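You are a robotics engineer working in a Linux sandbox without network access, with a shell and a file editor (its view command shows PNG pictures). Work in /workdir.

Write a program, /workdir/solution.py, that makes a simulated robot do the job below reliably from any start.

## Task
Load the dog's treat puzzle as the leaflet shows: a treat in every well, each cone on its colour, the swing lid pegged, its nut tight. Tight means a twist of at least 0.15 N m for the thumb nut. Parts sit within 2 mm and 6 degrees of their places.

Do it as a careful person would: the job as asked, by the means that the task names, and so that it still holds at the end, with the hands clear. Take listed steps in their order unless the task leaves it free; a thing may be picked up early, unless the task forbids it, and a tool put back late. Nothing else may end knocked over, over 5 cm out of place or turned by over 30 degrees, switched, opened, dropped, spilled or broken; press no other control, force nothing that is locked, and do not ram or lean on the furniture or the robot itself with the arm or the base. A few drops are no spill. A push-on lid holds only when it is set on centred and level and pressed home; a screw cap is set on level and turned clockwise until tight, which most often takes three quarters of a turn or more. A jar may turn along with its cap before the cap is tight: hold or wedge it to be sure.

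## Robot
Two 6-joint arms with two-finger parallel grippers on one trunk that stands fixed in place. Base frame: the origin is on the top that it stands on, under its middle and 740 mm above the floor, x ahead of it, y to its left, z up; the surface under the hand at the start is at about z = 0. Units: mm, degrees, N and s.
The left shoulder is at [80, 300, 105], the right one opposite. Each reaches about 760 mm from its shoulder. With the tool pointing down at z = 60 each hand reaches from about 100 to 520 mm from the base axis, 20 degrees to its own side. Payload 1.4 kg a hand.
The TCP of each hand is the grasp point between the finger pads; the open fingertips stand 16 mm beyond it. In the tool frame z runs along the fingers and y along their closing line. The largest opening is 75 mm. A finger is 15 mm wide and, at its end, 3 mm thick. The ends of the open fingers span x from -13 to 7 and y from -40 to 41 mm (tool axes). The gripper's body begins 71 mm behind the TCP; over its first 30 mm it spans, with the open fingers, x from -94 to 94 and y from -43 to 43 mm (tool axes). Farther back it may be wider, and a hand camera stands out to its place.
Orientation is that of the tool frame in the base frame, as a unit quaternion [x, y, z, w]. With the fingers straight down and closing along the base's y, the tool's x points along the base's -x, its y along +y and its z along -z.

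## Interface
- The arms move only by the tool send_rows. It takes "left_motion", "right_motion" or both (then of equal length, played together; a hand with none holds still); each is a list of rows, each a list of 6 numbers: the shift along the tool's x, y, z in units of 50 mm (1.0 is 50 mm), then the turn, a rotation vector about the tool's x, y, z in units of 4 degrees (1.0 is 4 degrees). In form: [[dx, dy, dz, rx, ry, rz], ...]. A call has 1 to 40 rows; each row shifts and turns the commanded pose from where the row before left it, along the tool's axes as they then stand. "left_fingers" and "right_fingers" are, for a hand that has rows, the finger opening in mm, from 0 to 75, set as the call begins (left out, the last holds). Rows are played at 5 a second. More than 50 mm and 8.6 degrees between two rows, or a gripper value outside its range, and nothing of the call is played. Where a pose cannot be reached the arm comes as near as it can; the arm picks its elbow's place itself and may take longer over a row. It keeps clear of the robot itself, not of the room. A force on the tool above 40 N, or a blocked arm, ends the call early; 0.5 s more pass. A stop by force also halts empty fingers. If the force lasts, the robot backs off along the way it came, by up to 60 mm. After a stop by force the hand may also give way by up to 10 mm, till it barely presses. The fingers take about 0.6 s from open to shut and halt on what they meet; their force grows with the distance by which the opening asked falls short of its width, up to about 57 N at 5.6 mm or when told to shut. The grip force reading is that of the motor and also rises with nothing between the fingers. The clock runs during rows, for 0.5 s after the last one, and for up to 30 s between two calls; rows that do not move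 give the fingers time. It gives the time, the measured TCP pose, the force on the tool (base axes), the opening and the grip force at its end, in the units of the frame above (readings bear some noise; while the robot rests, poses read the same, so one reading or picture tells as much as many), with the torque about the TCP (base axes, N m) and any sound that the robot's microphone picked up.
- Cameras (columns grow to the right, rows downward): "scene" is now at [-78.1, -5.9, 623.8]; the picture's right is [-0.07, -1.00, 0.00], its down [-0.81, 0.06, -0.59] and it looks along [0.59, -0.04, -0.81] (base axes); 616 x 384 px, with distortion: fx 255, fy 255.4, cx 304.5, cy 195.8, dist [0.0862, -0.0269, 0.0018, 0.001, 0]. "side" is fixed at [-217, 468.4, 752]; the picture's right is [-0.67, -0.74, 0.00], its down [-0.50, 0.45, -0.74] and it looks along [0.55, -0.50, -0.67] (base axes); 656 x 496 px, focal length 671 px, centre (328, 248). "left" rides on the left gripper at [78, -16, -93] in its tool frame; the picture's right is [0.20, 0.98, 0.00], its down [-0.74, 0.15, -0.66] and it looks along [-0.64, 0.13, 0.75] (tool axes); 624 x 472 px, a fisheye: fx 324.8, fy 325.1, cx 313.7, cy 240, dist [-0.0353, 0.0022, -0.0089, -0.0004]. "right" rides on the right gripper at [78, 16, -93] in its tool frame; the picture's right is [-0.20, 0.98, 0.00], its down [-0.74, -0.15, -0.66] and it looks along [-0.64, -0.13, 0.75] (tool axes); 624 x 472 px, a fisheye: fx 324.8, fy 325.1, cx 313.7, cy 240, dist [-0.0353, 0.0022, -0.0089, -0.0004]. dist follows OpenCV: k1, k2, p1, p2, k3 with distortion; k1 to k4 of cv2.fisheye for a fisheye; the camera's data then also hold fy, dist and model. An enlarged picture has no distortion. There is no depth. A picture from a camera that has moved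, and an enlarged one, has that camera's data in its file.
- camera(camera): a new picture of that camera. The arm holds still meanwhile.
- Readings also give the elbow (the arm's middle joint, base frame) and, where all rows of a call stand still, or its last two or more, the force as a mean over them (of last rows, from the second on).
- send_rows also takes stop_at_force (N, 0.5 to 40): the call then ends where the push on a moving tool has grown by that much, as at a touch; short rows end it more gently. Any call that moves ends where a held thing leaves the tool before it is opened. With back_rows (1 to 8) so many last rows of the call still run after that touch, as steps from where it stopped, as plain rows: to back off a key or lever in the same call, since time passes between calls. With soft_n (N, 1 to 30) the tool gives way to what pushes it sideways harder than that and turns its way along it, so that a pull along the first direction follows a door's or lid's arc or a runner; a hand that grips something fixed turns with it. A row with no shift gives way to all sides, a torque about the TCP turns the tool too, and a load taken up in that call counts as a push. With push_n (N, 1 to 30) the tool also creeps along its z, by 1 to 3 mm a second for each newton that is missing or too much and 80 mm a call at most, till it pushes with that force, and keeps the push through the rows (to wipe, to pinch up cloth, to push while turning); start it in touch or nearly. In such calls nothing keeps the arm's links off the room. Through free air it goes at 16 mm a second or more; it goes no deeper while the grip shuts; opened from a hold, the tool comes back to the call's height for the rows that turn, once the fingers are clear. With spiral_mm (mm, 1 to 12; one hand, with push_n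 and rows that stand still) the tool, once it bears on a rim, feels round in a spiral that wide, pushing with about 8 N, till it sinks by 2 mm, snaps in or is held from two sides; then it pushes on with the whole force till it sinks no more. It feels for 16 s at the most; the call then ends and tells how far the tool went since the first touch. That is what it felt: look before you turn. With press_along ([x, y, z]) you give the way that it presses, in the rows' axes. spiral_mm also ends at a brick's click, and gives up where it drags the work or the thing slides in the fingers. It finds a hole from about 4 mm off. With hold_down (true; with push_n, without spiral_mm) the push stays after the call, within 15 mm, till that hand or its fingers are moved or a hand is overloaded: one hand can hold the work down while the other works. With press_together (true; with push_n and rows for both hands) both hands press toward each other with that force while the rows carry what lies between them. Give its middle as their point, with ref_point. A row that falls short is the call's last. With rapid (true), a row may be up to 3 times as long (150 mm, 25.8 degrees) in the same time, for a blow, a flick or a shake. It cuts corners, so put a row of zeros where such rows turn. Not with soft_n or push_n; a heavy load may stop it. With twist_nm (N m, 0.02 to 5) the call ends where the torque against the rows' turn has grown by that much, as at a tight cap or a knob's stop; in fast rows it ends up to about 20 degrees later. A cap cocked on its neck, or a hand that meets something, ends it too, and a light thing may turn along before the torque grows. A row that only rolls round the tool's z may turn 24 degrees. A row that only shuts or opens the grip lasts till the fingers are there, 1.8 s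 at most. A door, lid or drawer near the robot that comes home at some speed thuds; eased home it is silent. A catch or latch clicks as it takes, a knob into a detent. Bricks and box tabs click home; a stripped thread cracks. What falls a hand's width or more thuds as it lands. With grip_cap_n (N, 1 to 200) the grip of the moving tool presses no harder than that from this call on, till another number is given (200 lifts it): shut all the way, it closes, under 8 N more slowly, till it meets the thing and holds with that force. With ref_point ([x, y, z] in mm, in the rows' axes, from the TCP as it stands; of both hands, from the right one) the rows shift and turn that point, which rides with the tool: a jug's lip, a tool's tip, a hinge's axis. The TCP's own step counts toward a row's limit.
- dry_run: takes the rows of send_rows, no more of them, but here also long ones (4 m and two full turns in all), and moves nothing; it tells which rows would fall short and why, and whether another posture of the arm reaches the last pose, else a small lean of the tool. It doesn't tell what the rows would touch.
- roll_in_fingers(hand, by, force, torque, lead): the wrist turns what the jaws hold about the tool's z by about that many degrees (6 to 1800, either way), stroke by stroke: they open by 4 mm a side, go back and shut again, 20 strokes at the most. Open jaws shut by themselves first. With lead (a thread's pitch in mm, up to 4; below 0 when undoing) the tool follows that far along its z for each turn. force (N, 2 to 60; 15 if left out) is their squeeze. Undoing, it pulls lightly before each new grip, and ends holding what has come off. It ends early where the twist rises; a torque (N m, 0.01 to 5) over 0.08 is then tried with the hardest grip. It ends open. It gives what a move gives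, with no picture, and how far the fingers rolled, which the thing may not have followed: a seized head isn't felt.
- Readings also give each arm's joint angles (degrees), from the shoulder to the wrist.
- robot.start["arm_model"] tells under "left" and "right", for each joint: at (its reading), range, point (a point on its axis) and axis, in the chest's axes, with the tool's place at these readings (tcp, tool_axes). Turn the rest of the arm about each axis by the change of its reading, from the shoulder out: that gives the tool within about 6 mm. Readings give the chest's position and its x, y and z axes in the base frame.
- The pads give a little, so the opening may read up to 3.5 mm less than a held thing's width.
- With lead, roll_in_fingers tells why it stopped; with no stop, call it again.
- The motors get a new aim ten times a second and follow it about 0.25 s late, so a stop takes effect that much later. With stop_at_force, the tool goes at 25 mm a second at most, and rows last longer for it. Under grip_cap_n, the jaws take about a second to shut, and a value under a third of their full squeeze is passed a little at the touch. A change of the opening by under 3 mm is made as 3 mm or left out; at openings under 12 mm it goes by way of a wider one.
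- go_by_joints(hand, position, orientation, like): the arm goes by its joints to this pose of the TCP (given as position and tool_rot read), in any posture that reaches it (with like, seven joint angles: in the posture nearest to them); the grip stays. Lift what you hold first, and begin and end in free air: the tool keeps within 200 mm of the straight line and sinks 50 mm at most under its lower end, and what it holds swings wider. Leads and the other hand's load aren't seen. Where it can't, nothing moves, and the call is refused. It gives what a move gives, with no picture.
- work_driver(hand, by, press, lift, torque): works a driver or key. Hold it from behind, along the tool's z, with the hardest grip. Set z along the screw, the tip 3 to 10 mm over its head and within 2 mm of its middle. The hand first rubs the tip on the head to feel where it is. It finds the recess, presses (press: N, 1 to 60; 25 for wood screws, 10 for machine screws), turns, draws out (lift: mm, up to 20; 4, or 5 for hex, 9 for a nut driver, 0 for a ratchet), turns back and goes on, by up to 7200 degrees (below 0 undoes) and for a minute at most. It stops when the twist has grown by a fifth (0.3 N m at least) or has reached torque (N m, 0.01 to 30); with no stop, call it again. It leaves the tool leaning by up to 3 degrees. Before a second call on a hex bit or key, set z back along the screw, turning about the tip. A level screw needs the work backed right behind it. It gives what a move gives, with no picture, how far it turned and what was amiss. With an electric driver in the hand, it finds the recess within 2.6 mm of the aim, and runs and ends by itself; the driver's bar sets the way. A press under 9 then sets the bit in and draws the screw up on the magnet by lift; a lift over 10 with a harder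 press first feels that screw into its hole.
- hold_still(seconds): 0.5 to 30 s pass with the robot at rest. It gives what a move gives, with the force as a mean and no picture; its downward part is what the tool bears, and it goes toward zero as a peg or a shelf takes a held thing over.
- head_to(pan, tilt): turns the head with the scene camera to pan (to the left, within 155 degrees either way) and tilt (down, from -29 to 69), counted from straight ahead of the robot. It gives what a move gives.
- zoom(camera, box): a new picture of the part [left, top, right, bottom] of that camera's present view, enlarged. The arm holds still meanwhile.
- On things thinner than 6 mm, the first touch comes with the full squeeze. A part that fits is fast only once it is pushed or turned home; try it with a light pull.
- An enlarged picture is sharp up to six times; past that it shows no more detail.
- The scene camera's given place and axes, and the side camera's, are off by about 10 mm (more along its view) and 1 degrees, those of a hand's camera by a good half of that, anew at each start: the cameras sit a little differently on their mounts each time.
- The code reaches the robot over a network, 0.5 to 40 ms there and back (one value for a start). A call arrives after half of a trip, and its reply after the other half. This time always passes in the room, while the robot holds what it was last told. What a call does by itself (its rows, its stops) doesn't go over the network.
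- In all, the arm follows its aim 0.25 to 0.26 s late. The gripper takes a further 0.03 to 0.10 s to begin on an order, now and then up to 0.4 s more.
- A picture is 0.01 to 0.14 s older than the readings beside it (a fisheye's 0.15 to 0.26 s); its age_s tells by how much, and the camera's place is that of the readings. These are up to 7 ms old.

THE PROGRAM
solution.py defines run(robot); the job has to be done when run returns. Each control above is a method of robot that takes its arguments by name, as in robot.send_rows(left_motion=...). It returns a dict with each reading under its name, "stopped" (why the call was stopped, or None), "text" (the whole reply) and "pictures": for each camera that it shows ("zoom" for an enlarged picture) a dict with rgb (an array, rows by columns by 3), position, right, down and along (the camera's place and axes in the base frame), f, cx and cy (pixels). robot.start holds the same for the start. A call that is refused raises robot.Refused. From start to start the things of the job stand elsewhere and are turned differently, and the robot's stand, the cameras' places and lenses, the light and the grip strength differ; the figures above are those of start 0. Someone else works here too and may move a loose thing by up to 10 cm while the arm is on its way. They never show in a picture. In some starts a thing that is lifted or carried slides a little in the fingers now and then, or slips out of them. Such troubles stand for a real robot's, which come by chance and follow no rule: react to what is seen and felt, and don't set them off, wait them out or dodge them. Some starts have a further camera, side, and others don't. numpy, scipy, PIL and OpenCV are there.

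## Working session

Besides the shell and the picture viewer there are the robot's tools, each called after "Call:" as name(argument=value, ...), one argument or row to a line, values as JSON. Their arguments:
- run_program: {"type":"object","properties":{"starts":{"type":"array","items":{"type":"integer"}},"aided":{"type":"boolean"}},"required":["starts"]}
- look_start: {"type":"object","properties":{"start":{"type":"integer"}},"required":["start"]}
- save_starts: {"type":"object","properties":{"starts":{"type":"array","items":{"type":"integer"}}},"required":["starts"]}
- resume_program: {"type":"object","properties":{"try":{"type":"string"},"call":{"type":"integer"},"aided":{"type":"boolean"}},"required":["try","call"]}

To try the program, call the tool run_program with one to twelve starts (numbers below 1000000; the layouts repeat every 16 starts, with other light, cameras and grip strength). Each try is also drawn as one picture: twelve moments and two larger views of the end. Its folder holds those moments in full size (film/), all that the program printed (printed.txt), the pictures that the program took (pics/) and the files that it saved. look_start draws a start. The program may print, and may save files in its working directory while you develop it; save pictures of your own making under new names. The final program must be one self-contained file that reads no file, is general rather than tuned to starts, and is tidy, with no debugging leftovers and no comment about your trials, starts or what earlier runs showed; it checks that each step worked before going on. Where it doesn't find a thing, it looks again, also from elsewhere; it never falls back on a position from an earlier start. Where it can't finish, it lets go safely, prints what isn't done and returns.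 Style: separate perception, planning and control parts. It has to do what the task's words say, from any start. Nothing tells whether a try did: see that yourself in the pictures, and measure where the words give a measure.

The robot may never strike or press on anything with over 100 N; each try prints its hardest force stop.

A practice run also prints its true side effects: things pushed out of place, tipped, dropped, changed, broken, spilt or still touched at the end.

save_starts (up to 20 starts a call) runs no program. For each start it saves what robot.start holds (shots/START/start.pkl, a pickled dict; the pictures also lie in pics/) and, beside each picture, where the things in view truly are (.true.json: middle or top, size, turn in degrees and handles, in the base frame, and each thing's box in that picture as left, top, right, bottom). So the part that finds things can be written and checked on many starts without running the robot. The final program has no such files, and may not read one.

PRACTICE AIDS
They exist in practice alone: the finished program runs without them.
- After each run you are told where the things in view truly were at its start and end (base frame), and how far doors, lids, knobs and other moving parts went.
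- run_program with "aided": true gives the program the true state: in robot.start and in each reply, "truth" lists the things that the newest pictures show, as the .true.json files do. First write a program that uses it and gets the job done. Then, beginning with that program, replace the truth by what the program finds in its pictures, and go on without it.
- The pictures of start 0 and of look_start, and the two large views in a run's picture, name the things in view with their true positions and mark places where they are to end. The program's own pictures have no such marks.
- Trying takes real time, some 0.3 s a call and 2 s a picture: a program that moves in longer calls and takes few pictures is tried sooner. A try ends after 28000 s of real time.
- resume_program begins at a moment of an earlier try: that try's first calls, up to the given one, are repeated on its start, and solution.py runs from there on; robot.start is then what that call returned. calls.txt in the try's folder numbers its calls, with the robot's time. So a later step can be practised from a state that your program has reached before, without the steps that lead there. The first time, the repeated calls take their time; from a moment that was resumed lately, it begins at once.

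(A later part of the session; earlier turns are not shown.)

Call:
run_program(
  starts=[104,86,29,30,31,36,37,65,66,67,73,80],
)

```text
start 104: the program ran to its end; ended at 1046 s after 644 calls; force stops 0; side effects: none; picture: runs/045_start104/film.png
truly, at the start (base frame, mm): puzzle board middle [239.0, -91.0, 33.0], turned -162.0 degrees; round dog treat middle [291.0, 235.0, 12.0], turned 11.0 degrees; round dog treat middle [78.0, 159.0, 8.0], turned 65.0 degrees; round dog treat middle [9.0, 224.0, 8.0], turned -172.0 degrees; round dog treat middle [433.0, 192.0, 8.0], turned -158.0 degrees; round dog treat middle [288.0, 195.0, 12.0], turned -90.0 degrees; red hiding cone middle [385.0, 306.0, 24.0], turned 71.0 degrees; yellow hiding cone middle [355.0, 199.0, 24.0], turned -158.0 degrees; green hiding cone middle [246.0, 148.0, 24.0], turned 90.0 degrees; swing lid middle [360.0, -355.0, 10.0], turned -90.0 degrees; spacer ring middle [290.0, -275.0, 9.0], turned -90.0 degrees; locking peg middle [255.0, -375.0, 25.0], turned -90.0 degrees; locking peg middle [255.0, -437.0, 25.0], turned -90.0 degrees; thumb nut middle [200.0, -334.0, 15.0], turned 99.0 degrees; treat puzzle parts tray middle [300.0, 235.0, 6.0], turned -90.0 degrees; treat puzzle parts tray middle [300.0, -355.0, 9.0], turned -90.0 degrees
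truly, at the end (base frame, mm): puzzle board middle [239.0, -91.0, 33.0], turned -163.0 degrees; round dog treat middle [298.0, -30.0, 17.0], turned -93.0 degrees; round dog treat middle [155.0, -75.0, 17.0], turned 33.0 degrees; round dog treat middle [294.0, -110.0, 17.0], turned 40.0 degrees; round dog treat middle [204.0, -140.0, 17.0], turned -133.0 degrees; round dog treat middle [226.0, -52.0, 17.0], turned -132.0 degrees; red hiding cone middle [298.0, -31.0, 45.0], turned -63.0 degrees; yellow hiding cone middle [227.0, -53.0, 45.0], turned 135.0 degrees; green hiding cone middle [155.0, -76.0, 45.0], turned 96.0 degrees; swing lid middle [249.0, -125.0, 38.0], turned 17.0 degrees; spacer ring middle [250.0, -126.0, 48.0], turned -41.0 degrees; locking peg middle [336.0, -98.0, 40.0], turned 5.0 degrees; locking peg middle [164.0, -152.0, 40.0], turned -8.0 degrees; thumb nut middle [249.0, -126.0, 63.0], turned 104.0 degrees; teal t-shirt middle [134.0, 546.0, 46.0], its own corners (two of the hem, then the upper outer ends) [[91.0, 448.0, 2.0], [110.0, 480.0, 1.0], [174.0, 450.0, 30.0], [159.0, 450.0, 4.0]], the middle of its top edge [155.0, 605.0, 79.0], 13% lying open; treat puzzle parts tray middle [300.0, -355.0, 9.0], turned -90.0 degrees
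The puzzle is loaded.

start 86: the program ran to its end; ended at 1199 s after 727 calls; force stops 0; side effects: none; picture: runs/045_start86/film.png
truly, at the start (base frame, mm): puzzle board middle [338.0, -79.0, 33.0], turned 173.0 degrees; round dog treat middle [258.0, 350.0, 12.0], turned 137.0 degrees; round dog treat middle [267.0, 218.0, 12.0], turned -128.0 degrees; round dog treat middle [172.0, 82.0, 8.0], turned -90.0 degrees; round dog treat middle [299.0, 267.0, 12.0], turned -82.0 degrees; round dog treat middle [317.0, 187.0, 12.0], turned 78.0 degrees; red hiding cone middle [373.0, 349.0, 24.0], turned -23.0 degrees; yellow hiding cone middle [421.0, 223.0, 24.0], turned -162.0 degrees; green hiding cone middle [418.0, 138.0, 24.0], turned -146.0 degrees; swing lid middle [410.0, -355.0, 10.0], turned -90.0 degrees; spacer ring middle [340.0, -275.0, 9.0], turned -90.0 degrees; locking peg middle [305.0, -375.0, 25.0], turned -90.0 degrees; locking peg middle [305.0, -437.0, 25.0], turned -90.0 degrees; thumb nut middle [138.0, -240.0, 11.0], turned -57.0 degrees; treat puzzle parts tray middle [353.0, 240.0, 6.0], turned -88.0 degrees; treat puzzle parts tray middle [350.0, -355.0, 9.0], turned -90.0 degrees
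truly, at the end (base frame, mm): puzzle board middle [338.0, -80.0, 33.0], turned 173.0 degrees; round dog treat middle [418.0, -51.0, 17.0], turned 43.0 degrees; round dog treat middle [382.0, -123.0, 17.0], turned 164.0 degrees; round dog treat middle [269.0, -32.0, 17.0], turned -115.0 degrees; round dog treat middle [343.0, -41.0, 17.0], turned -18.0 degrees; round dog treat middle [287.0, -110.0, 17.0], turned 156.0 degrees; red hiding cone middle [418.0, -50.0, 45.0], turned -36.0 degrees; yellow hiding cone middle [343.0, -41.0, 45.0], turned 61.0 degrees; green hiding cone middle [270.0, -31.0, 45.0], turned -51.0 degrees; swing lid middle [334.0, -115.0, 38.0], turned -7.0 degrees; spacer ring middle [334.0, -116.0, 48.0], turned -78.0 degrees; locking peg middle [245.0, -104.0, 40.0], turned -20.0 degrees; locking peg middle [424.0, -127.0, 40.0], turned -4.0 degrees; thumb nut middle [334.0, -116.0, 63.0], turned 33.0 degrees; teal t-shirt middle [184.0, 546.0, 46.0], its own corners (two of the hem, then the upper outer ends) [[141.0, 448.0, 2.0], [160.0, 480.0, 1.0], [224.0, 450.0, 30.0], [209.0, 450.0, 4.0]], the middle of its top edge [205.0, 605.0, 79.0], 13% lying open; treat puzzle parts tray middle [350.0, -355.0, 9.0], turned -90.0 degrees
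The puzzle is loaded.

start 29: the program ran to its end; ended at 1492 s after 893 calls; force stops 0; side effects: none; picture: runs/045_start29/film.png
truly, at the start (base frame, mm): puzzle board middle [346.0, -93.0, 33.0], turned -17.0 degrees; round dog treat middle [336.0, 176.0, 12.0], turned 2.0 degrees; round dog treat middle [264.0, 134.0, 12.0], turned 77.0 degrees; round dog treat middle [167.0, 89.0, 8.0], turned 18.0 degrees; round dog treat middle [342.0, 235.0, 12.0], turned -159.0 degrees; round dog treat middle [379.0, 142.0, 12.0], turned 136.0 degrees; red hiding cone middle [368.0, 337.0, 24.0], turned -113.0 degrees; yellow hiding cone middle [421.0, 222.0, 24.0], turned -56.0 degrees; green hiding cone middle [438.0, 154.0, 24.0], turned -10.0 degrees; swing lid middle [422.0, -355.0, 10.0], turned -92.0 degrees; spacer ring middle [355.0, -273.0, 9.0], turned -92.0 degrees; locking peg middle [317.0, -372.0, 25.0], turned -92.0 degrees; locking peg middle [315.0, -434.0, 25.0], turned -92.0 degrees; thumb nut middle [147.0, -270.0, 11.0], turned -151.0 degrees; treat puzzle parts tray middle [350.0, 235.0, 6.0], turned -90.0 degrees; treat puzzle parts tray middle [362.0, -353.0, 9.0], turned -92.0 degrees
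truly, at the end (base frame, mm): puzzle board middle [346.0, -93.0, 33.0], turned -17.0 degrees; round dog treat middle [401.0, -72.0, 17.0], turned -37.0 degrees; round dog treat middle [334.0, -131.0, 17.0], turned -38.0 degrees; round dog treat middle [261.0, -111.0, 17.0], turned -17.0 degrees; round dog treat middle [310.0, -44.0, 17.0], turned 92.0 degrees; round dog treat middle [405.0, -153.0, 17.0], turned 84.0 degrees; red hiding cone middle [263.0, -110.0, 45.0], turned -136.0 degrees; yellow hiding cone middle [335.0, -131.0, 45.0], turned -139.0 degrees; green hiding cone middle [407.0, -153.0, 45.0], turned -62.0 degrees; swing lid middle [357.0, -58.0, 38.0], turned -17.0 degrees; spacer ring middle [356.0, -58.0, 48.0], turned -150.0 degrees; locking peg middle [270.0, -33.0, 40.0], turned -61.0 degrees; locking peg middle [443.0, -84.0, 40.0], turned -135.0 degrees; thumb nut middle [356.0, -58.0, 63.0], turned -64.0 degrees; teal t-shirt middle [184.0, 548.0, 45.0], its own corners (two of the hem, then the upper outer ends) [[141.0, 448.0, 2.0], [160.0, 480.0, 1.0], [224.0, 450.0, 31.0], [209.0, 450.0, 4.0]], the middle of its top edge [207.0, 612.0, 73.0], 13% lying open; treat puzzle parts tray middle [362.0, -353.0, 9.0], turned -92.0 degrees
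The puzzle is loaded.

start 30: the program ran to its end; ended at 1141 s after 689 calls; force stops 0; side effects: none; picture: runs/045_start30/film.png
truly, at the start (base frame, mm): puzzle board middle [349.0, 41.0, 33.0], turned 107.0 degrees; round dog treat middle [323.0, 234.0, 12.0], turned 33.0 degrees; round dog treat middle [149.0, 408.0, 8.0], turned -62.0 degrees; round dog treat middle [258.0, 399.0, 12.0], turned 116.0 degrees; round dog treat middle [337.0, 346.0, 12.0], turned 139.0 degrees; round dog treat middle [323.0, 390.0, 12.0], turned 177.0 degrees; red hiding cone middle [400.0, 405.0, 24.0], turned 114.0 degrees; yellow hiding cone middle [362.0, 288.0, 24.0], turned -4.0 degrees; green hiding cone middle [437.0, 268.0, 24.0], turned 101.0 degrees; swing lid middle [410.0, -255.0, 10.0], turned -90.0 degrees; spacer ring middle [340.0, -175.0, 9.0], turned -90.0 degrees; locking peg middle [305.0, -275.0, 25.0], turned -90.0 degrees; locking peg middle [305.0, -337.0, 25.0], turned -90.0 degrees; thumb nut middle [274.0, -148.0, 15.0], turned 102.0 degrees; treat puzzle parts tray middle [350.0, 335.0, 6.0], turned -90.0 degrees; treat puzzle parts tray middle [350.0, -255.0, 9.0], turned -90.0 degrees
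truly, at the end (base frame, mm): puzzle board middle [349.0, 41.0, 33.0], turned 107.0 degrees; round dog treat middle [329.0, -15.0, 17.0], turned 61.0 degrees; round dog treat middle [410.0, -19.0, 17.0], turned -98.0 degrees; round dog treat middle [364.0, 125.0, 17.0], turned 70.0 degrees; round dog treat middle [387.0, 52.0, 17.0], turned 134.0 degrees; round dog treat middle [300.0, 76.0, 17.0], turned 118.0 degrees; red hiding cone middle [409.0, -19.0, 45.0], turned -45.0 degrees; yellow hiding cone middle [388.0, 53.0, 45.0], turned 12.0 degrees; green hiding cone middle [365.0, 124.0, 45.0], turned 74.0 degrees; swing lid middle [314.0, 31.0, 38.0], turned -73.0 degrees; spacer ring middle [315.0, 31.0, 48.0], turned -60.0 degrees; locking peg middle [288.0, 116.0, 40.0], turned -56.0 degrees; locking peg middle [342.0, -55.0, 40.0], turned 19.0 degrees; thumb nut middle [315.0, 30.0, 63.0], turned 58.0 degrees; teal t-shirt middle [184.0, 646.0, 46.0], its own corners (two of the hem, then the upper outer ends) [[141.0, 548.0, 2.0], [160.0, 580.0, 1.0], [224.0, 550.0, 30.0], [209.0, 550.0, 4.0]], the middle of its top edge [205.0, 705.0, 79.0], 13% lying open; treat puzzle parts tray middle [350.0, 335.0, 6.0], turned -90.0 degrees
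The puzzle is loaded.

start 31: the program ran to its end; ended at 1102 s after 659 calls; force stops 0; side effects: none; picture: runs/045_start31/film.png
truly, at the start (base frame, mm): puzzle board middle [305.0, 11.0, 33.0], turned 93.0 degrees; round dog treat middle [353.0, 340.0, 12.0], turned -176.0 degrees; round dog treat middle [126.0, 350.0, 8.0], turned 57.0 degrees; round dog treat middle [133.0, 249.0, 8.0], turned 159.0 degrees; round dog treat middle [339.0, 395.0, 12.0], turned 65.0 degrees; round dog treat middle [365.0, 276.0, 12.0], turned -70.0 degrees; red hiding cone middle [426.0, 387.0, 24.0], turned -81.0 degrees; yellow hiding cone middle [426.0, 301.0, 24.0], turned -110.0 degrees; green hiding cone middle [451.0, 209.0, 24.0], turned 37.0 degrees; swing lid middle [419.0, -296.0, 10.0], turned -89.0 degrees; spacer ring middle [348.0, -217.0, 9.0], turned -89.0 degrees; locking peg middle [314.0, -318.0, 25.0], turned -89.0 degrees; locking peg middle [316.0, -380.0, 25.0], turned -89.0 degrees; thumb nut middle [171.0, -217.0, 11.0], turned 32.0 degrees; treat puzzle parts tray middle [359.0, 285.0, 6.0], turned -88.0 degrees; treat puzzle parts tray middle [359.0, -297.0, 9.0], turned -89.0 degrees
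truly, at the end (base frame, mm): puzzle board middle [304.0, 11.0, 33.0], turned 93.0 degrees; round dog treat middle [340.0, 88.0, 17.0], turned 134.0 degrees; round dog treat middle [347.0, -62.0, 17.0], turned -171.0 degrees; round dog treat middle [345.0, 13.0, 17.0], turned 6.0 degrees; round dog treat middle [270.0, -39.0, 17.0], turned 154.0 degrees; round dog treat middle [267.0, 57.0, 17.0], turned -113.0 degrees; red hiding cone middle [348.0, -62.0, 45.0], turned -86.0 degrees; yellow hiding cone middle [344.0, 13.0, 45.0], turned -93.0 degrees; green hiding cone middle [341.0, 88.0, 45.0], turned -27.0 degrees; swing lid middle [268.0, 9.0, 38.0], turned -87.0 degrees; spacer ring middle [268.0, 9.0, 48.0], turned -59.0 degrees; locking peg middle [265.0, 99.0, 40.0], turned -129.0 degrees; locking peg middle [273.0, -81.0, 40.0], turned -25.0 degrees; thumb nut middle [268.0, 9.0, 63.0], turned -92.0 degrees; teal t-shirt middle [184.0, 596.0, 46.0], its own corners (two of the hem, then the upper outer ends) [[141.0, 498.0, 2.0], [160.0, 530.0, 1.0], [224.0, 500.0, 30.0], [209.0, 500.0, 4.0]], the middle of its top edge [205.0, 655.0, 79.0], 13% lying open; treat puzzle parts tray middle [359.0, -297.0, 9.0], turned -89.0 degrees
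The puzzle is loaded.

start 36: the program ran to its end; ended at 1200 s after 738 calls; force stops 0; side effects: none; picture: runs/045_start36/film.png
truly, at the start (base frame, mm): puzzle board middle [295.0, -14.0, 33.0], turned 70.0 degrees; round dog treat middle [356.0, 380.0, 12.0], turned -156.0 degrees; round dog treat middle [109.0, 181.0, 8.0], turned -32.0 degrees; round dog treat middle [214.0, 352.0, 8.0], turned -99.0 degrees; round dog treat middle [397.0, 179.0, 12.0], turned 108.0 degrees; round dog treat middle [358.0, 283.0, 12.0], turned -87.0 degrees; red hiding cone middle [449.0, 394.0, 25.0], turned 92.0 degrees; yellow hiding cone middle [428.0, 272.0, 24.0], turned 57.0 degrees; green hiding cone middle [293.0, 195.0, 24.0], turned 27.0 degrees; swing lid middle [399.0, -316.0, 10.0], turned -94.0 degrees; spacer ring middle [334.0, -232.0, 9.0], turned -94.0 degrees; locking peg middle [293.0, -330.0, 25.0], turned -94.0 degrees; locking peg middle [289.0, -392.0, 25.0], turned -94.0 degrees; thumb nut middle [194.0, -296.0, 11.0], turned -65.0 degrees; treat puzzle parts tray middle [350.0, 285.0, 6.0], turned -90.0 degrees; treat puzzle parts tray middle [339.0, -313.0, 9.0], turned -94.0 degrees
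truly, at the end (base frame, mm): puzzle board middle [295.0, -14.0, 33.0], turned 69.0 degrees; round dog treat middle [279.0, 43.0, 17.0], turned 141.0 degrees; round dog treat middle [359.0, 43.0, 17.0], turned -85.0 degrees; round dog treat middle [305.0, -99.0, 17.0], turned -25.0 degrees; round dog treat middle [331.0, -28.0, 17.0], turned 93.0 degrees; round dog treat middle [245.0, -46.0, 17.0], turned -134.0 degrees; red hiding cone middle [306.0, -99.0, 45.0], turned 66.0 degrees; yellow hiding cone middle [332.0, -29.0, 45.0], turned 25.0 degrees; green hiding cone middle [359.0, 42.0, 45.0], turned -54.0 degrees; swing lid middle [261.0, -1.0, 38.0], turned -110.0 degrees; spacer ring middle [261.0, -1.0, 48.0], turned -114.0 degrees; locking peg middle [230.0, -85.0, 40.0], turned -37.0 degrees; locking peg middle [293.0, 83.0, 40.0], turned -120.0 degrees; thumb nut middle [261.0, -2.0, 63.0], turned 20.0 degrees; teal t-shirt middle [184.0, 596.0, 46.0], its own corners (two of the hem, then the upper outer ends) [[141.0, 498.0, 2.0], [160.0, 530.0, 1.0], [224.0, 500.0, 30.0], [209.0, 500.0, 4.0]], the middle of its top edge [205.0, 655.0, 79.0], 13% lying open; treat puzzle parts tray middle [339.0, -313.0, 9.0], turned -94.0 degrees
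The puzzle is loaded.

start 37: the program ran to its end; ended at 1068 s after 645 calls; force stops 0; side effects: none; picture: runs/045_start37/film.png
truly, at the start (base frame, mm): puzzle board middle [281.0, -54.0, 33.0], turned -175.0 degrees; round dog treat middle [417.0, 345.0, 12.0], turned 96.0 degrees; round dog treat middle [202.0, 86.0, 8.0], turned -40.0 degrees; round dog treat middle [107.0, 99.0, 8.0], turned -34.0 degrees; round dog treat middle [315.0, 133.0, 12.0], turned 162.0 degrees; round dog treat middle [348.0, 213.0, 12.0], turned 70.0 degrees; red hiding cone middle [363.0, 332.0, 24.0], turned -10.0 degrees; yellow hiding cone middle [441.0, 255.0, 24.0], turned 44.0 degrees; green hiding cone middle [392.0, 126.0, 24.0], turned -63.0 degrees; swing lid middle [402.0, -351.0, 10.0], turned -93.0 degrees; spacer ring middle [336.0, -268.0, 9.0], turned -93.0 degrees; locking peg middle [296.0, -366.0, 25.0], turned -93.0 degrees; locking peg middle [293.0, -428.0, 25.0], turned -93.0 degrees; thumb nut middle [279.0, -244.0, 15.0], turned 163.0 degrees; treat puzzle parts tray middle [350.0, 235.0, 6.0], turned -90.0 degrees; treat puzzle parts tray middle [342.0, -348.0, 9.0], turned -93.0 degrees
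truly, at the end (base frame, mm): puzzle board middle [281.0, -55.0, 33.0], turned -175.0 degrees; round dog treat middle [332.0, -87.0, 17.0], turned 52.0 degrees; round dog treat middle [202.0, -21.0, 17.0], turned -55.0 degrees; round dog treat middle [277.0, -15.0, 17.0], turned -34.0 degrees; round dog treat middle [236.0, -95.0, 17.0], turned -124.0 degrees; round dog treat middle [352.0, -8.0, 17.0], turned -23.0 degrees; red hiding cone middle [353.0, -8.0, 45.0], turned 155.0 degrees; yellow hiding cone middle [278.0, -15.0, 45.0], turned -19.0 degrees; green hiding cone middle [203.0, -21.0, 45.0], turned -59.0 degrees; swing lid middle [283.0, -90.0, 38.0], turned 5.0 degrees; spacer ring middle [284.0, -91.0, 48.0], turned -54.0 degrees; locking peg middle [194.0, -98.0, 40.0], turned -26.0 degrees; locking peg middle [374.0, -82.0, 40.0], turned 5.0 degrees; thumb nut middle [284.0, -90.0, 63.0], turned 90.0 degrees; teal t-shirt middle [184.0, 546.0, 46.0], its own corners (two of the hem, then the upper outer ends) [[141.0, 448.0, 2.0], [160.0, 480.0, 1.0], [224.0, 450.0, 30.0], [209.0, 450.0, 4.0]], the middle of its top edge [205.0, 605.0, 79.0], 13% lying open; treat puzzle parts tray middle [342.0, -348.0, 9.0], turned -93.0 degrees
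The puzzle is loaded.

start 65: the program ran to its end; ended at 1236 s after 736 calls; force stops 0; side effects: none; picture: runs/045_start65/film.png
truly, at the start (base frame, mm): puzzle board middle [381.0, 82.0, 33.0], turned -78.0 degrees; round dog treat middle [322.0, 294.0, 12.0], turned -38.0 degrees; round dog treat middle [151.0, 400.0, 8.0], turned 131.0 degrees; round dog treat middle [273.0, 345.0, 12.0], turned 125.0 degrees; round dog treat middle [279.0, 498.0, 12.0], turned 88.0 degrees; round dog treat middle [352.0, 487.0, 12.0], turned 90.0 degrees; red hiding cone middle [336.0, 366.0, 24.0], turned 128.0 degrees; yellow hiding cone middle [431.0, 393.0, 24.0], turned 112.0 degrees; green hiding cone middle [412.0, 305.0, 24.0], turned -90.0 degrees; swing lid middle [418.0, -207.0, 10.0], turned -90.0 degrees; spacer ring middle [348.0, -127.0, 9.0], turned -90.0 degrees; locking peg middle [313.0, -226.0, 25.0], turned -90.0 degrees; locking peg middle [313.0, -288.0, 25.0], turned -90.0 degrees; thumb nut middle [222.0, -210.0, 13.0], turned -130.0 degrees; treat puzzle parts tray middle [358.0, -207.0, 9.0], turned -90.0 degrees; treat puzzle parts tray middle [350.0, 385.0, 6.0], turned -90.0 degrees
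truly, at the end (base frame, mm): puzzle board middle [381.0, 82.0, 33.0], turned -78.0 degrees; round dog treat middle [427.0, 42.0, 17.0], turned -103.0 degrees; round dog treat middle [326.0, 148.0, 17.0], turned 76.0 degrees; round dog treat middle [358.0, -1.0, 17.0], turned 24.0 degrees; round dog treat middle [406.0, 137.0, 17.0], turned -65.0 degrees; red hiding cone middle [326.0, 146.0, 45.0], turned 87.0 degrees; yellow hiding cone middle [342.0, 74.0, 45.0], turned 102.0 degrees; green hiding cone middle [357.0, 0.0, 45.0], turned -47.0 degrees; swing lid middle [417.0, 89.0, 38.0], turned -78.0 degrees; spacer ring middle [417.0, 89.0, 48.0], turned -61.0 degrees; locking peg middle [436.0, 1.0, 40.0], turned 14.0 degrees; locking peg middle [398.0, 177.0, 40.0], turned -10.0 degrees; thumb nut middle [417.0, 90.0, 63.0], turned 99.0 degrees; teal t-shirt middle [184.0, 696.0, 46.0], its own corners (two of the hem, then the upper outer ends) [[141.0, 598.0, 2.0], [160.0, 630.0, 1.0], [224.0, 600.0, 30.0], [209.0, 600.0, 4.0]], the middle of its top edge [205.0, 755.0, 79.0], 13% lying open; treat puzzle parts tray middle [350.0, 385.0, 6.0], turned -90.0 degrees; treat puzzle parts tray middle [358.0, -207.0, 9.0], turned -90.0 degrees
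The puzzle is loaded.

start 66: the program ran to its end; ended at 1105 s after 668 calls; force stops 0; side effects: none; picture: runs/045_start66/film.png
truly, at the start (base frame, mm): puzzle board middle [366.0, -10.0, 33.0], turned 101.0 degrees; round dog treat middle [441.0, 381.0, 12.0], turned -88.0 degrees; round dog treat middle [220.0, 348.0, 8.0], turned -95.0 degrees; round dog treat middle [254.0, 173.0, 12.0], turned -127.0 degrees; round dog treat middle [290.0, 239.0, 12.0], turned -58.0 degrees; round dog treat middle [433.0, 182.0, 12.0], turned 166.0 degrees; red hiding cone middle [346.0, 377.0, 24.0], turned -17.0 degrees; yellow hiding cone middle [402.0, 277.0, 24.0], turned 112.0 degrees; green hiding cone middle [365.0, 179.0, 24.0], turned -33.0 degrees; swing lid middle [408.0, -311.0, 10.0], turned -90.0 degrees; spacer ring middle [338.0, -230.0, 9.0], turned -90.0 degrees; locking peg middle [302.0, -330.0, 25.0], turned -90.0 degrees; locking peg middle [302.0, -392.0, 25.0], turned -90.0 degrees; thumb nut middle [153.0, -168.0, 11.0], turned -159.0 degrees; treat puzzle parts tray middle [351.0, 279.0, 6.0], turned -92.0 degrees; treat puzzle parts tray middle [348.0, -310.0, 9.0], turned -90.0 degrees
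truly, at the end (base frame, mm): puzzle board middle [364.0, -9.0, 33.0], turned 102.0 degrees; round dog treat middle [339.0, -64.0, 17.0], turned -113.0 degrees; round dog treat middle [419.0, -75.0, 17.0], turned -8.0 degrees; round dog treat middle [403.0, -1.0, 17.0], turned -174.0 degrees; round dog treat middle [318.0, 30.0, 17.0], turned -91.0 degrees; round dog treat middle [387.0, 72.0, 17.0], turned 156.0 degrees; red hiding cone middle [419.0, -75.0, 45.0], turned -109.0 degrees; yellow hiding cone middle [403.0, -2.0, 45.0], turned -41.0 degrees; green hiding cone middle [388.0, 72.0, 45.0], turned 46.0 degrees; swing lid middle [330.0, -17.0, 38.0], turned 102.0 degrees; spacer ring middle [330.0, -16.0, 48.0], turned -109.0 degrees; locking peg middle [348.0, -104.0, 40.0], turned -59.0 degrees; locking peg middle [311.0, 72.0, 40.0], turned -107.0 degrees; thumb nut middle [329.0, -17.0, 63.0], turned -129.0 degrees; teal t-shirt middle [184.0, 596.0, 46.0], its own corners (two of the hem, then the upper outer ends) [[141.0, 498.0, 2.0], [160.0, 530.0, 1.0], [224.0, 500.0, 30.0], [209.0, 500.0, 4.0]], the middle of its top edge [205.0, 655.0, 79.0], 13% lying open; treat puzzle parts tray middle [348.0, -310.0, 9.0], turned -90.0 degrees
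The puzzle is loaded.

start 67: the program ran to its end; ended at 1132 s after 673 calls; force stops 0; side effects: none; picture: runs/045_start67/film.png
truly, at the start (base frame, mm): puzzle board middle [370.0, 92.0, 33.0], turned -90.0 degrees; round dog treat middle [314.0, 455.0, 12.0], turned 101.0 degrees; round dog treat middle [175.0, 371.0, 8.0], turned 159.0 degrees; round dog treat middle [215.0, 431.0, 8.0], turned 146.0 degrees; round dog treat middle [318.0, 394.0, 12.0], turned 158.0 degrees; round dog treat middle [344.0, 327.0, 12.0], turned 167.0 degrees; red hiding cone middle [389.0, 493.0, 24.0], turned 4.0 degrees; yellow hiding cone middle [395.0, 423.0, 24.0], turned -128.0 degrees; green hiding cone middle [445.0, 290.0, 24.0], turned -13.0 degrees; swing lid middle [414.0, -181.0, 10.0], turned -89.0 degrees; spacer ring middle [343.0, -103.0, 9.0], turned -89.0 degrees; locking peg middle [310.0, -203.0, 25.0], turned -89.0 degrees; locking peg middle [311.0, -265.0, 25.0], turned -89.0 degrees; thumb nut middle [202.0, -60.0, 11.0], turned -51.0 degrees; treat puzzle parts tray middle [354.0, -182.0, 9.0], turned -89.0 degrees; teal t-shirt middle [184.0, 696.0, 46.0], its own corners (two of the hem, then the upper outer ends) [[141.0, 598.0, 2.0], [160.0, 630.0, 1.0], [224.0, 600.0, 30.0], [209.0, 600.0, 4.0]], the middle of its top edge [205.0, 755.0, 79.0], 13% lying open
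truly, at the end (base frame, mm): puzzle board middle [370.0, 92.0, 33.0], turned -90.0 degrees; round dog treat middle [330.0, 17.0, 17.0], turned 67.0 degrees; round dog treat middle [406.0, 45.0, 17.0], turned -62.0 degrees; round dog treat middle [405.0, 140.0, 17.0], turned 57.0 degrees; round dog treat middle [329.0, 168.0, 17.0], turned 112.0 degrees; round dog treat middle [330.0, 93.0, 17.0], turned 146.0 degrees; red hiding cone middle [329.0, 168.0, 45.0], turned -56.0 degrees; yellow hiding cone middle [330.0, 93.0, 45.0], turned -155.0 degrees; green hiding cone middle [330.0, 17.0, 45.0], turned -13.0 degrees; swing lid middle [406.0, 93.0, 38.0], turned -90.0 degrees; spacer ring middle [405.0, 93.0, 48.0], turned -42.0 degrees; locking peg middle [406.0, 182.0, 40.0], turned -91.0 degrees; locking peg middle [406.0, 2.0, 40.0], turned -33.0 degrees; thumb nut middle [406.0, 93.0, 63.0], turned -4.0 degrees; teal t-shirt middle [184.0, 696.0, 46.0], its own corners (two of the hem, then the upper outer ends) [[141.0, 598.0, 2.0], [160.0, 630.0, 1.0], [224.0, 600.0, 30.0], [209.0, 600.0, 4.0]], the middle of its top edge [205.0, 755.0, 79.0], 13% lying open; treat puzzle parts tray middle [350.0, 385.0, 6.0], turned -90.0 degrees
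The puzzle is loaded.

start 73: the program ran to its end; ended at 1083 s after 680 calls; force stops 0; side effects: none; picture: runs/045_start73/film.png
truly, at the start (base frame, mm): puzzle board middle [264.0, -82.0, 33.0], turned -14.0 degrees; round dog treat middle [303.0, 215.0, 12.0], turned 20.0 degrees; round dog treat middle [119.0, 133.0, 8.0], turned -127.0 degrees; round dog treat middle [208.0, 89.0, 8.0], turned -50.0 degrees; round dog treat middle [306.0, 349.0, 12.0], turned 139.0 degrees; round dog treat middle [278.0, 121.0, 12.0], turned -148.0 degrees; red hiding cone middle [380.0, 306.0, 24.0], turned 62.0 degrees; yellow hiding cone middle [362.0, 235.0, 24.0], turned -90.0 degrees; green hiding cone middle [362.0, 144.0, 24.0], turned -124.0 degrees; swing lid middle [349.0, -359.0, 10.0], turned -93.0 degrees; spacer ring middle [284.0, -275.0, 9.0], turned -93.0 degrees; locking peg middle [243.0, -373.0, 25.0], turned -93.0 degrees; locking peg middle [240.0, -435.0, 25.0], turned -93.0 degrees; thumb nut middle [219.0, -268.0, 15.0], turned -145.0 degrees; treat puzzle parts tray middle [300.0, 235.0, 6.0], turned -90.0 degrees; treat puzzle parts tray middle [290.0, -356.0, 9.0], turned -93.0 degrees
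truly, at the end (base frame, mm): puzzle board middle [264.0, -82.0, 33.0], turned -14.0 degrees; round dog treat middle [319.0, -58.0, 17.0], turned -107.0 degrees; round dog treat middle [226.0, -33.0, 17.0], turned -140.0 degrees; round dog treat middle [181.0, -104.0, 17.0], turned -85.0 degrees; round dog treat middle [327.0, -140.0, 17.0], turned -123.0 degrees; round dog treat middle [254.0, -121.0, 17.0], turned 58.0 degrees; red hiding cone middle [181.0, -102.0, 45.0], turned 0.0 degrees; yellow hiding cone middle [255.0, -121.0, 45.0], turned -28.0 degrees; green hiding cone middle [327.0, -139.0, 45.0], turned -114.0 degrees; swing lid middle [272.0, -47.0, 38.0], turned -14.0 degrees; spacer ring middle [273.0, -47.0, 48.0], turned -147.0 degrees; locking peg middle [186.0, -24.0, 40.0], turned -57.0 degrees; locking peg middle [360.0, -69.0, 40.0], turned 77.0 degrees; thumb nut middle [273.0, -47.0, 63.0], turned -107.0 degrees; teal t-shirt middle [134.0, 546.0, 46.0], its own corners (two of the hem, then the upper outer ends) [[91.0, 448.0, 2.0], [110.0, 480.0, 1.0], [174.0, 450.0, 30.0], [159.0, 450.0, 4.0]], the middle of its top edge [155.0, 605.0, 79.0], 13% lying open; treat puzzle parts tray middle [290.0, -356.0, 9.0], turned -93.0 degrees
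The puzzle is loaded.

start 80: the program ran to its end; ended at 1215 s after 732 calls; force stops 0; side effects: none; picture: runs/045_start80/film.png
truly, at the start (base frame, mm): puzzle board middle [373.0, -61.0, 33.0], turned 75.0 degrees; round dog treat middle [276.0, 318.0, 12.0], turned -85.0 degrees; round dog treat middle [176.0, 90.0, 8.0], turned 75.0 degrees; round dog treat middle [258.0, 191.0, 12.0], turned 173.0 degrees; round dog treat middle [347.0, 158.0, 12.0], turned -3.0 degrees; round dog treat middle [353.0, 327.0, 12.0], turned 6.0 degrees; red hiding cone middle [412.0, 329.0, 24.0], turned -85.0 degrees; yellow hiding cone middle [367.0, 262.0, 24.0], turned -87.0 degrees; green hiding cone middle [444.0, 267.0, 24.0], turned -180.0 degrees; swing lid middle [404.0, -368.0, 10.0], turned -96.0 degrees; spacer ring middle [343.0, -281.0, 9.0], turned -96.0 degrees; locking peg middle [297.0, -377.0, 25.0], turned -96.0 degrees; locking peg middle [290.0, -438.0, 25.0], turned -96.0 degrees; thumb nut middle [263.0, -272.0, 15.0], turned 110.0 degrees; treat puzzle parts tray middle [357.0, 244.0, 6.0], turned -85.0 degrees; treat puzzle parts tray middle [344.0, -362.0, 9.0], turned -96.0 degrees
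truly, at the end (base frame, mm): puzzle board middle [373.0, -61.0, 33.0], turned 75.0 degrees; round dog treat middle [432.0, 1.0, 17.0], turned 123.0 degrees; round dog treat middle [389.0, -145.0, 17.0], turned 30.0 degrees; round dog treat middle [411.0, -72.0, 17.0], turned 37.0 degrees; round dog treat middle [350.0, -5.0, 17.0], turned 51.0 degrees; round dog treat middle [325.0, -98.0, 17.0], turned 61.0 degrees; red hiding cone middle [392.0, -144.0, 45.0], turned 164.0 degrees; yellow hiding cone middle [412.0, -71.0, 45.0], turned 151.0 degrees; green hiding cone middle [432.0, 1.0, 45.0], turned 0.0 degrees; swing lid middle [338.0, -51.0, 38.0], turned 75.0 degrees; spacer ring middle [338.0, -52.0, 48.0], turned -50.0 degrees; locking peg middle [315.0, -138.0, 40.0], turned -49.0 degrees; locking peg middle [363.0, 36.0, 40.0], turned -122.0 degrees; thumb nut middle [338.0, -51.0, 63.0], turned 115.0 degrees; teal t-shirt middle [184.0, 546.0, 46.0], its own corners (two of the hem, then the upper outer ends) [[141.0, 448.0, 2.0], [160.0, 480.0, 1.0], [224.0, 450.0, 30.0], [209.0, 450.0, 4.0]], the middle of its top edge [205.0, 605.0, 79.0], 13% lying open; treat puzzle parts tray middle [344.0, -362.0, 9.0], turned -96.0 degrees
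The puzzle is loaded.
```

```bash
cd /workdir; grep -c SETBACK runs/045_*/trace.txt; grep SETBACK runs/045_*/trace.txt | cut -c1-200 | head -60; wc -l prog/*.py; cat build.sh
```

```text
runs/045_start104/trace.txt:1
runs/045_start29/trace.txt:3
runs/045_start30/trace.txt:0
runs/045_start31/trace.txt:0
runs/045_start36/trace.txt:2
runs/045_start37/trace.txt:0
runs/045_start65/trace.txt:2
runs/045_start66/trace.txt:0
runs/045_start67/trace.txt:0
runs/045_start73/trace.txt:4
runs/045_start80/trace.txt:1
runs/045_start86/trace.txt:0
runs/045_start104/trace.txt:[202 300s] SETBACK the left arm fell short of its aim
runs/045_start29/trace.txt:[455 692s] SETBACK the thumb nut is not where it was seen
runs/045_start29/trace.txt:[512 780s] SETBACK the thumb nut is not where it was seen
runs/045_start29/trace.txt:[569 867s] SETBACK the thumb nut is not where it was seen
runs/045_start36/trace.txt:[164 260s] SETBACK the treat is not where it was seen
runs/045_start36/trace.txt:[465 683s] SETBACK the thumb nut is not where it was seen
runs/045_start65/trace.txt:[381 572s] SETBACK the board is not where it was
runs/045_start65/trace.txt:[450 694s] SETBACK the left arm fell short of its aim
runs/045_start73/trace.txt:[168 259s] SETBACK the treat is not where it was seen
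runs/045_start73/trace.txt:[626 1016s] SETBACK the left arm has no way to bring the green cone to its place
runs/045_start73/trace.txt:[626 1016s] SETBACK the left arm has no way to bring the green cone to its place
runs/045_start73/trace.txt:[626 1016s] SETBACK the left arm has no way to bring the green cone to its place
runs/045_start80/trace.txt:[685 1153s] SETBACK the yellow cone is not where it was seen
  118 prog/a_geometry.py
  150 prog/b_puzzle.py
  446 prog/c_perception.py
  465 prog/d_planning.py
  309 prog/e_control.py
  162 prog/f_lookout.py
  277 prog/g_job.py
 1927 total
#!/bin/sh
# build.sh [final] | build.sh [experiment.py or -] [checkpoint]
cd /workdir; cat prog/[a-z]_*.py > solution.py
if [ "$1" != final ]; then
  cat devtail.py >> solution.py
  [ -f "$1" ] && cat "$1" >> solution.py
  [ -n "$2" ] && python3 -c "import sys,zlib,base64; print('_RESUME =', base64.b64encode(zlib.compress(open('$2','rb').read())))" >> solution.py
fi
(cd tmp; PYTHONPATH=..:$PYTHONPATH python3 -B -c "import solution") && wc -l solution.py
```

```bash
cd /workdir; cat prog/a_geometry.py prog/b_puzzle.py
```

```text
"""Loads the dog's treat puzzle: treats, swing lid, pegs, spacer, thumb nut and cones, in the leaflet's order."""
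from contextlib import suppress
from dataclasses import dataclass, field, replace
from functools import partial
from itertools import product

import cv2
import numpy as np
from scipy.ndimage import gaussian_filter1d
from scipy.spatial.transform import Rotation

# ======================================================================================================================
# Geometry. Poses are 4 x 4 matrices; lengths are in mm and angles in degrees.
# ======================================================================================================================

UP = np.array([0.0, 0.0, 1.0])


def turn(vector):
    """The pose, or stack of poses, that turns about the origin by a rotation vector."""
    vector = np.asarray(vector, float)
    out = np.tile(np.eye(4), vector.shape[:-1] + (1, 1))
    out[..., :3, :3] = Rotation.from_rotvec(vector.reshape(-1, 3), degrees=True).as_matrix().reshape(out[..., :3, :3].shape)
    return out


def about(axis, angle):
    return turn(np.multiply.outer(angle, np.eye(3)["xyz".index(axis)]))


def shift(*vector):
    vector = np.asarray(vector[0] if len(vector) == 1 else vector, float)
    out = np.tile(np.eye(4), vector.shape[:-1] + (1, 1))
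    out[..., :3, 3] = vector
    return out


def pose_of(axes, position):
    out = shift(position)
    out[:3, :3] = Rotation.from_matrix(np.asarray(axes, float).T).as_matrix()
    return out


def nudge(six):
    return shift(six[:3]) @ turn(six[3:6])


def moved(pose, six):
    """The pose shifted, and turned about its own origin, along the axes that it is given in."""
    out = turn(six[3:6]) @ pose
    out[:3, 3] = pose[:3, 3] + six[:3]
    return out


def rotation_of(pose):
    return Rotation.from_matrix(pose[..., :3, :3]).as_rotvec(degrees=True)


def gap(target, pose):
    """The six numbers with which moved() takes the pose to the target."""
    return np.r_[target[:3, 3] - pose[:3, 3], rotation_of(target[:3, :3] @ pose[:3, :3].T)]


def between(first, last, count):
    return np.array([moved(first, gap(last, first) * k / count) for k in range(1, count + 1)])


def inv(pose):
    return np.linalg.inv(pose)


def apply(pose, points):
    return np.asarray(points, float) @ np.swapaxes(pose[..., :3, :3], -1, -2) + (
        pose[:3, 3] if pose.ndim == 2 else pose[..., None, :3, 3])


def yaw_of(pose):
    return np.degrees(np.arctan2(pose[1, 0], pose[0, 0]))


def lean_of(pose):
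    return np.degrees(np.arccos(np.clip(pose[2, 2], -1, 1)))


def norm(vectors):
    return np.linalg.norm(vectors, axis=-1)


def unit(vectors):
    return vectors / (norm(vectors)[..., None] + 1e-12)


def distance_to(points, start, end):
    """From a line segment."""
    along = np.clip(np.sum((points - start) * (end - start), -1) / norm(end - start) ** 2, 0, 1)
    return norm(points - start - along[..., None] * (end - start))


def wrap(angle, period=360):
    return (angle + period / 2) % period - period / 2


def ramp(x, zero, one):
    return np.clip((x - zero) / (one - zero), 0, 1)


def solve(residuals, spread, scale=None, start=0.0, rounds=5):
    """Least squares, each unknown expected within its spread of zero; residuals far beyond scale are ignored."""
    prior = np.diag(1 / np.asarray(spread, float) ** 2)
    x = np.zeros(len(prior)) + start
    for _ in range(rounds):
        r = residuals(x)
        jacobian = np.stack([(residuals(x + step) - r) / 1e-3 for step in 1e-3 * np.eye(len(x))], 1)
        weight = np.ones(len(r)) if scale is None else 1 / (scale * (1 + (r / scale) ** 2)) ** 2
        x -= np.linalg.solve(jacobian.T @ (jacobian * weight[:, None]) + prior, jacobian.T @ (weight * r) + prior @ x)
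    return x, residuals(x)


# ======================================================================================================================
# The puzzle. A part's origin is the middle of its foot; the board's is the middle of its top.
# ======================================================================================================================

BOARD_SIZE, BOARD_TOP = (244.0, 156.0), 32.0
RINGS = {"red": (-75.0, -40.0), "yellow": (0.0, -40.0), "green": (75.0, -40.0)}
WELLS = (*RINGS.values(), (-48.0, 36.0), (48.0, 36.0))
WELL_RADIUS, WELL_DEPTH = 17.3, 22.5
STUD, STUD_HEIGHT = (0.0, 36.0), 33.0
THREAD_START, THREAD_PITCH = 30.0, 1.5
LID_SIZE = (220.0, 45.0)
PEG_HOLES = ((-90.0, 36.0), (90.0, 36.0))
PEG_SHANK, CONE_SPIGOT = 24.0, 7.5
TRAY_SIZE, TRAY_FLOOR, TRAY_RIM = (260.0, 240.0), 4.0, 12.0
LEAFLET_WIDTH = 400.0


def lathed(profile, sides=48, phase=0.0):
    angles = (np.arange(sides) + phase) * 2 * np.pi / sides
    return np.vstack([np.c_[r * np.cos(angles), r * np.sin(angles), np.full(sides, z)] for r, z in profile])


def slab(length, width, corner, profile):
    """A rounded rectangle; the profile gives the inset at each height."""
    points = lathed([(corner - inset, z) for inset, z in profile], phase=0.5)
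    points += np.sign(points) * [length / 2 - corner, width / 2 - corner, 0]
    return np.vstack([points, *(points[::3] * [share, 1, 1] for share in (0.2, 0.6))])


@dataclass(frozen=True, eq=False)
class Kind:
    name: str
    colour: str
    solids: tuple           # corners of its convex pieces, the body first
    circles: tuple = ()     # (x, y, z, radius, what lies inside) on its flat top; below 0: what lies outside
    height: float = 0.0
    width: float = 0.0      # between the fingers
    waist: float = 0.0      # height of the middle of the band that the fingers hold
    grip: float = 0.0       # height of the fingertips when they come from above
    squeeze: float = 25.0   # N
    period: float = 0.0     # turn after which it offers the fingers the same faces; 0 if it is round
    rests: tuple = (0,)     # leans at which it can come to rest

    @property
    def points(self):
        return np.vstack(self.solids)

    @property
    def body(self):
        """The kind without the shank or spigot that is out of sight when it stands in a hole."""
        return self if self.period else replace(self, solids=self.solids[:1])

    def resting(self, lean):
        """Its pose at a lean, with its middle over the origin of the floor."""
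        pose = about("y", lean) @ shift(0, 0, -self.height / 2)
        return shift(0, 0, -apply(pose, self.points)[:, 2].min()) @ pose


BOARD = Kind("board", "blue", (slab(*BOARD_SIZE, 24.5, [(2, -30), (0.2, -28.2), (0.2, -1.8), (2, 0)]),), (
    *((x, y, 0, radius, colour) for colour, (x, y) in RINGS.items() for radius in (27.46, -23.25)),
    *((x, y, 0, WELL_RADIUS, "hole") for x, y in WELLS),
    *((x, y, 0, 6.4, "hole") for x, y in PEG_HOLES)))
TREAT = Kind("treat", "brown", (lathed([(11.2, 0), (12.47, 2), (12.47, 13), (11.2, 15)]),),
             height=15, width=25, waist=7.5, grip=4.5, squeeze=5, rests=(0, 90))
LID = Kind("swing lid", "orange", (slab(*LID_SIZE, 11.5, [(0.5, 0), (0, 0.5), (0, 10.5), (0.5, 11)]),),
           ((-90, 0, 11, 7.0, "hole"), (0, 0, 11, 5.6, "hole"), (90, 0, 11, 7.0, "hole")),
           height=11, width=45, waist=5.5, grip=2.5, squeeze=35, period=180)
PEG = Kind("peg", "purple", (lathed([(11, PEG_SHANK), (11, 37.7), (8, 42)]), lathed([(4.5, 0), (5.9, 2), (5.9, PEG_SHANK)])),
           height=42, width=22, waist=31, grip=26, rests=(0, 90))
SPACER = Kind("spacer", "black", (lathed([(16, 0), (16, 10)]),), height=10, width=32, waist=5, grip=2.5, rests=(0, 90))
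NUT = Kind("thumb nut", "teal",
           (lathed([(20, 6), (20, 16)], 8, 0.5), lathed([(18.4, 16), (16, 21)], 8, 0.5), lathed([(12, 0), (12, 6)])),
           height=21, width=39.5, waist=11, grip=4, squeeze=45, period=45, rests=(0, 90, 180))
CONES = {colour: Kind(colour + " cone", colour,
                      (lathed([(22, CONE_SPIGOT), (21.6, 23), (19.5, 37.7), (12, 39.2), (4, 40)]),
                       lathed([(15, 0), (16.5, 1.5), (16.5, CONE_SPIGOT)])),
                      height=40, width=43, waist=19, grip=12, rests=(0, 90, 180)) for colour in RINGS}
PARTS = (TREAT, LID, PEG, SPACER, NUT, *CONES.values())


def levelled(board):
    return shift(*board[:2, 3], BOARD_TOP) @ about("z", yaw_of(board))


def aligned(kind, pose, like):
    """The same pose of a part, turned within its symmetry to be nearest to another."""
    turned = inv(pose) @ like
    angle = np.degrees(np.arctan2(turned[1, 0] - turned[0, 1], turned[0, 0] + turned[1, 1]))
    return pose @ about("z", angle - wrap(angle, kind.period) if kind.period else angle)


@dataclass(eq=False)
class Thing:
    kind: Kind
    pose: np.ndarray
    doubt: float = 0.0      # counts against taking it

    @property
    def middle(self):
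        return apply(self.pose, UP * self.kind.height / 2)

    @property
    def points(self):
        return apply(self.pose, self.kind.points)

    def kin(self, others, within):
        """Those of the others that are of its kind and near it."""
        return [other for other in others if other.kind is self.kind and norm((other.middle - self.middle)[:2]) < within]


@dataclass(eq=False)
class Place:
    """Where a part belongs, in the frame of the board."""
    kind: Kind
    xy: tuple
    seat: float         # height of the part's foot when it is home
    entry: float        # and where it may first touch on its way there
    leeway: float       # by which it may be off the middle as it goes in
    thread: float = 0.0     # by which it has then to be screwed down
    filled: bool = False

    @property
    def done(self):
        return self.filled and not self.thread

    @property
    def release(self):
        """The height at which the fingers let go. They don't fit into a well, so a treat falls the last bit."""
        return 0.0 if self.kind is TREAT else self.seat

    def pose(self, board, z=None):
        return board @ shift(*self.xy, self.seat if z is None else z)

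    def holds(self, pose, board):
        """Whether a part seen at this pose is home."""
        miss = gap(pose, self.pose(board))
        return norm(miss[:2]) < 3 and (self.kind is not LID or abs(miss[5]) < 5)


def leaflet_steps():
    """The places to be filled, step by step as the leaflet shows them."""
    lid, spacer = LID.height, LID.height + SPACER.height
    return [[Place(TREAT, xy, -WELL_DEPTH, -TREAT.grip, 0.7) for xy in WELLS],
            [Place(LID, STUD, 0, STUD_HEIGHT, 0.6)],
            [Place(PEG, xy, lid - PEG_SHANK, lid, 0.9) for xy in PEG_HOLES],
            [Place(SPACER, STUD, lid, STUD_HEIGHT, 0.6)],
            [Place(NUT, STUD, THREAD_START, STUD_HEIGHT, 0.6, thread=THREAD_START - spacer)],
            [Place(CONES[colour], xy, -CONE_SPIGOT, 0, 0.9) for colour, xy in RINGS.items()]]
```

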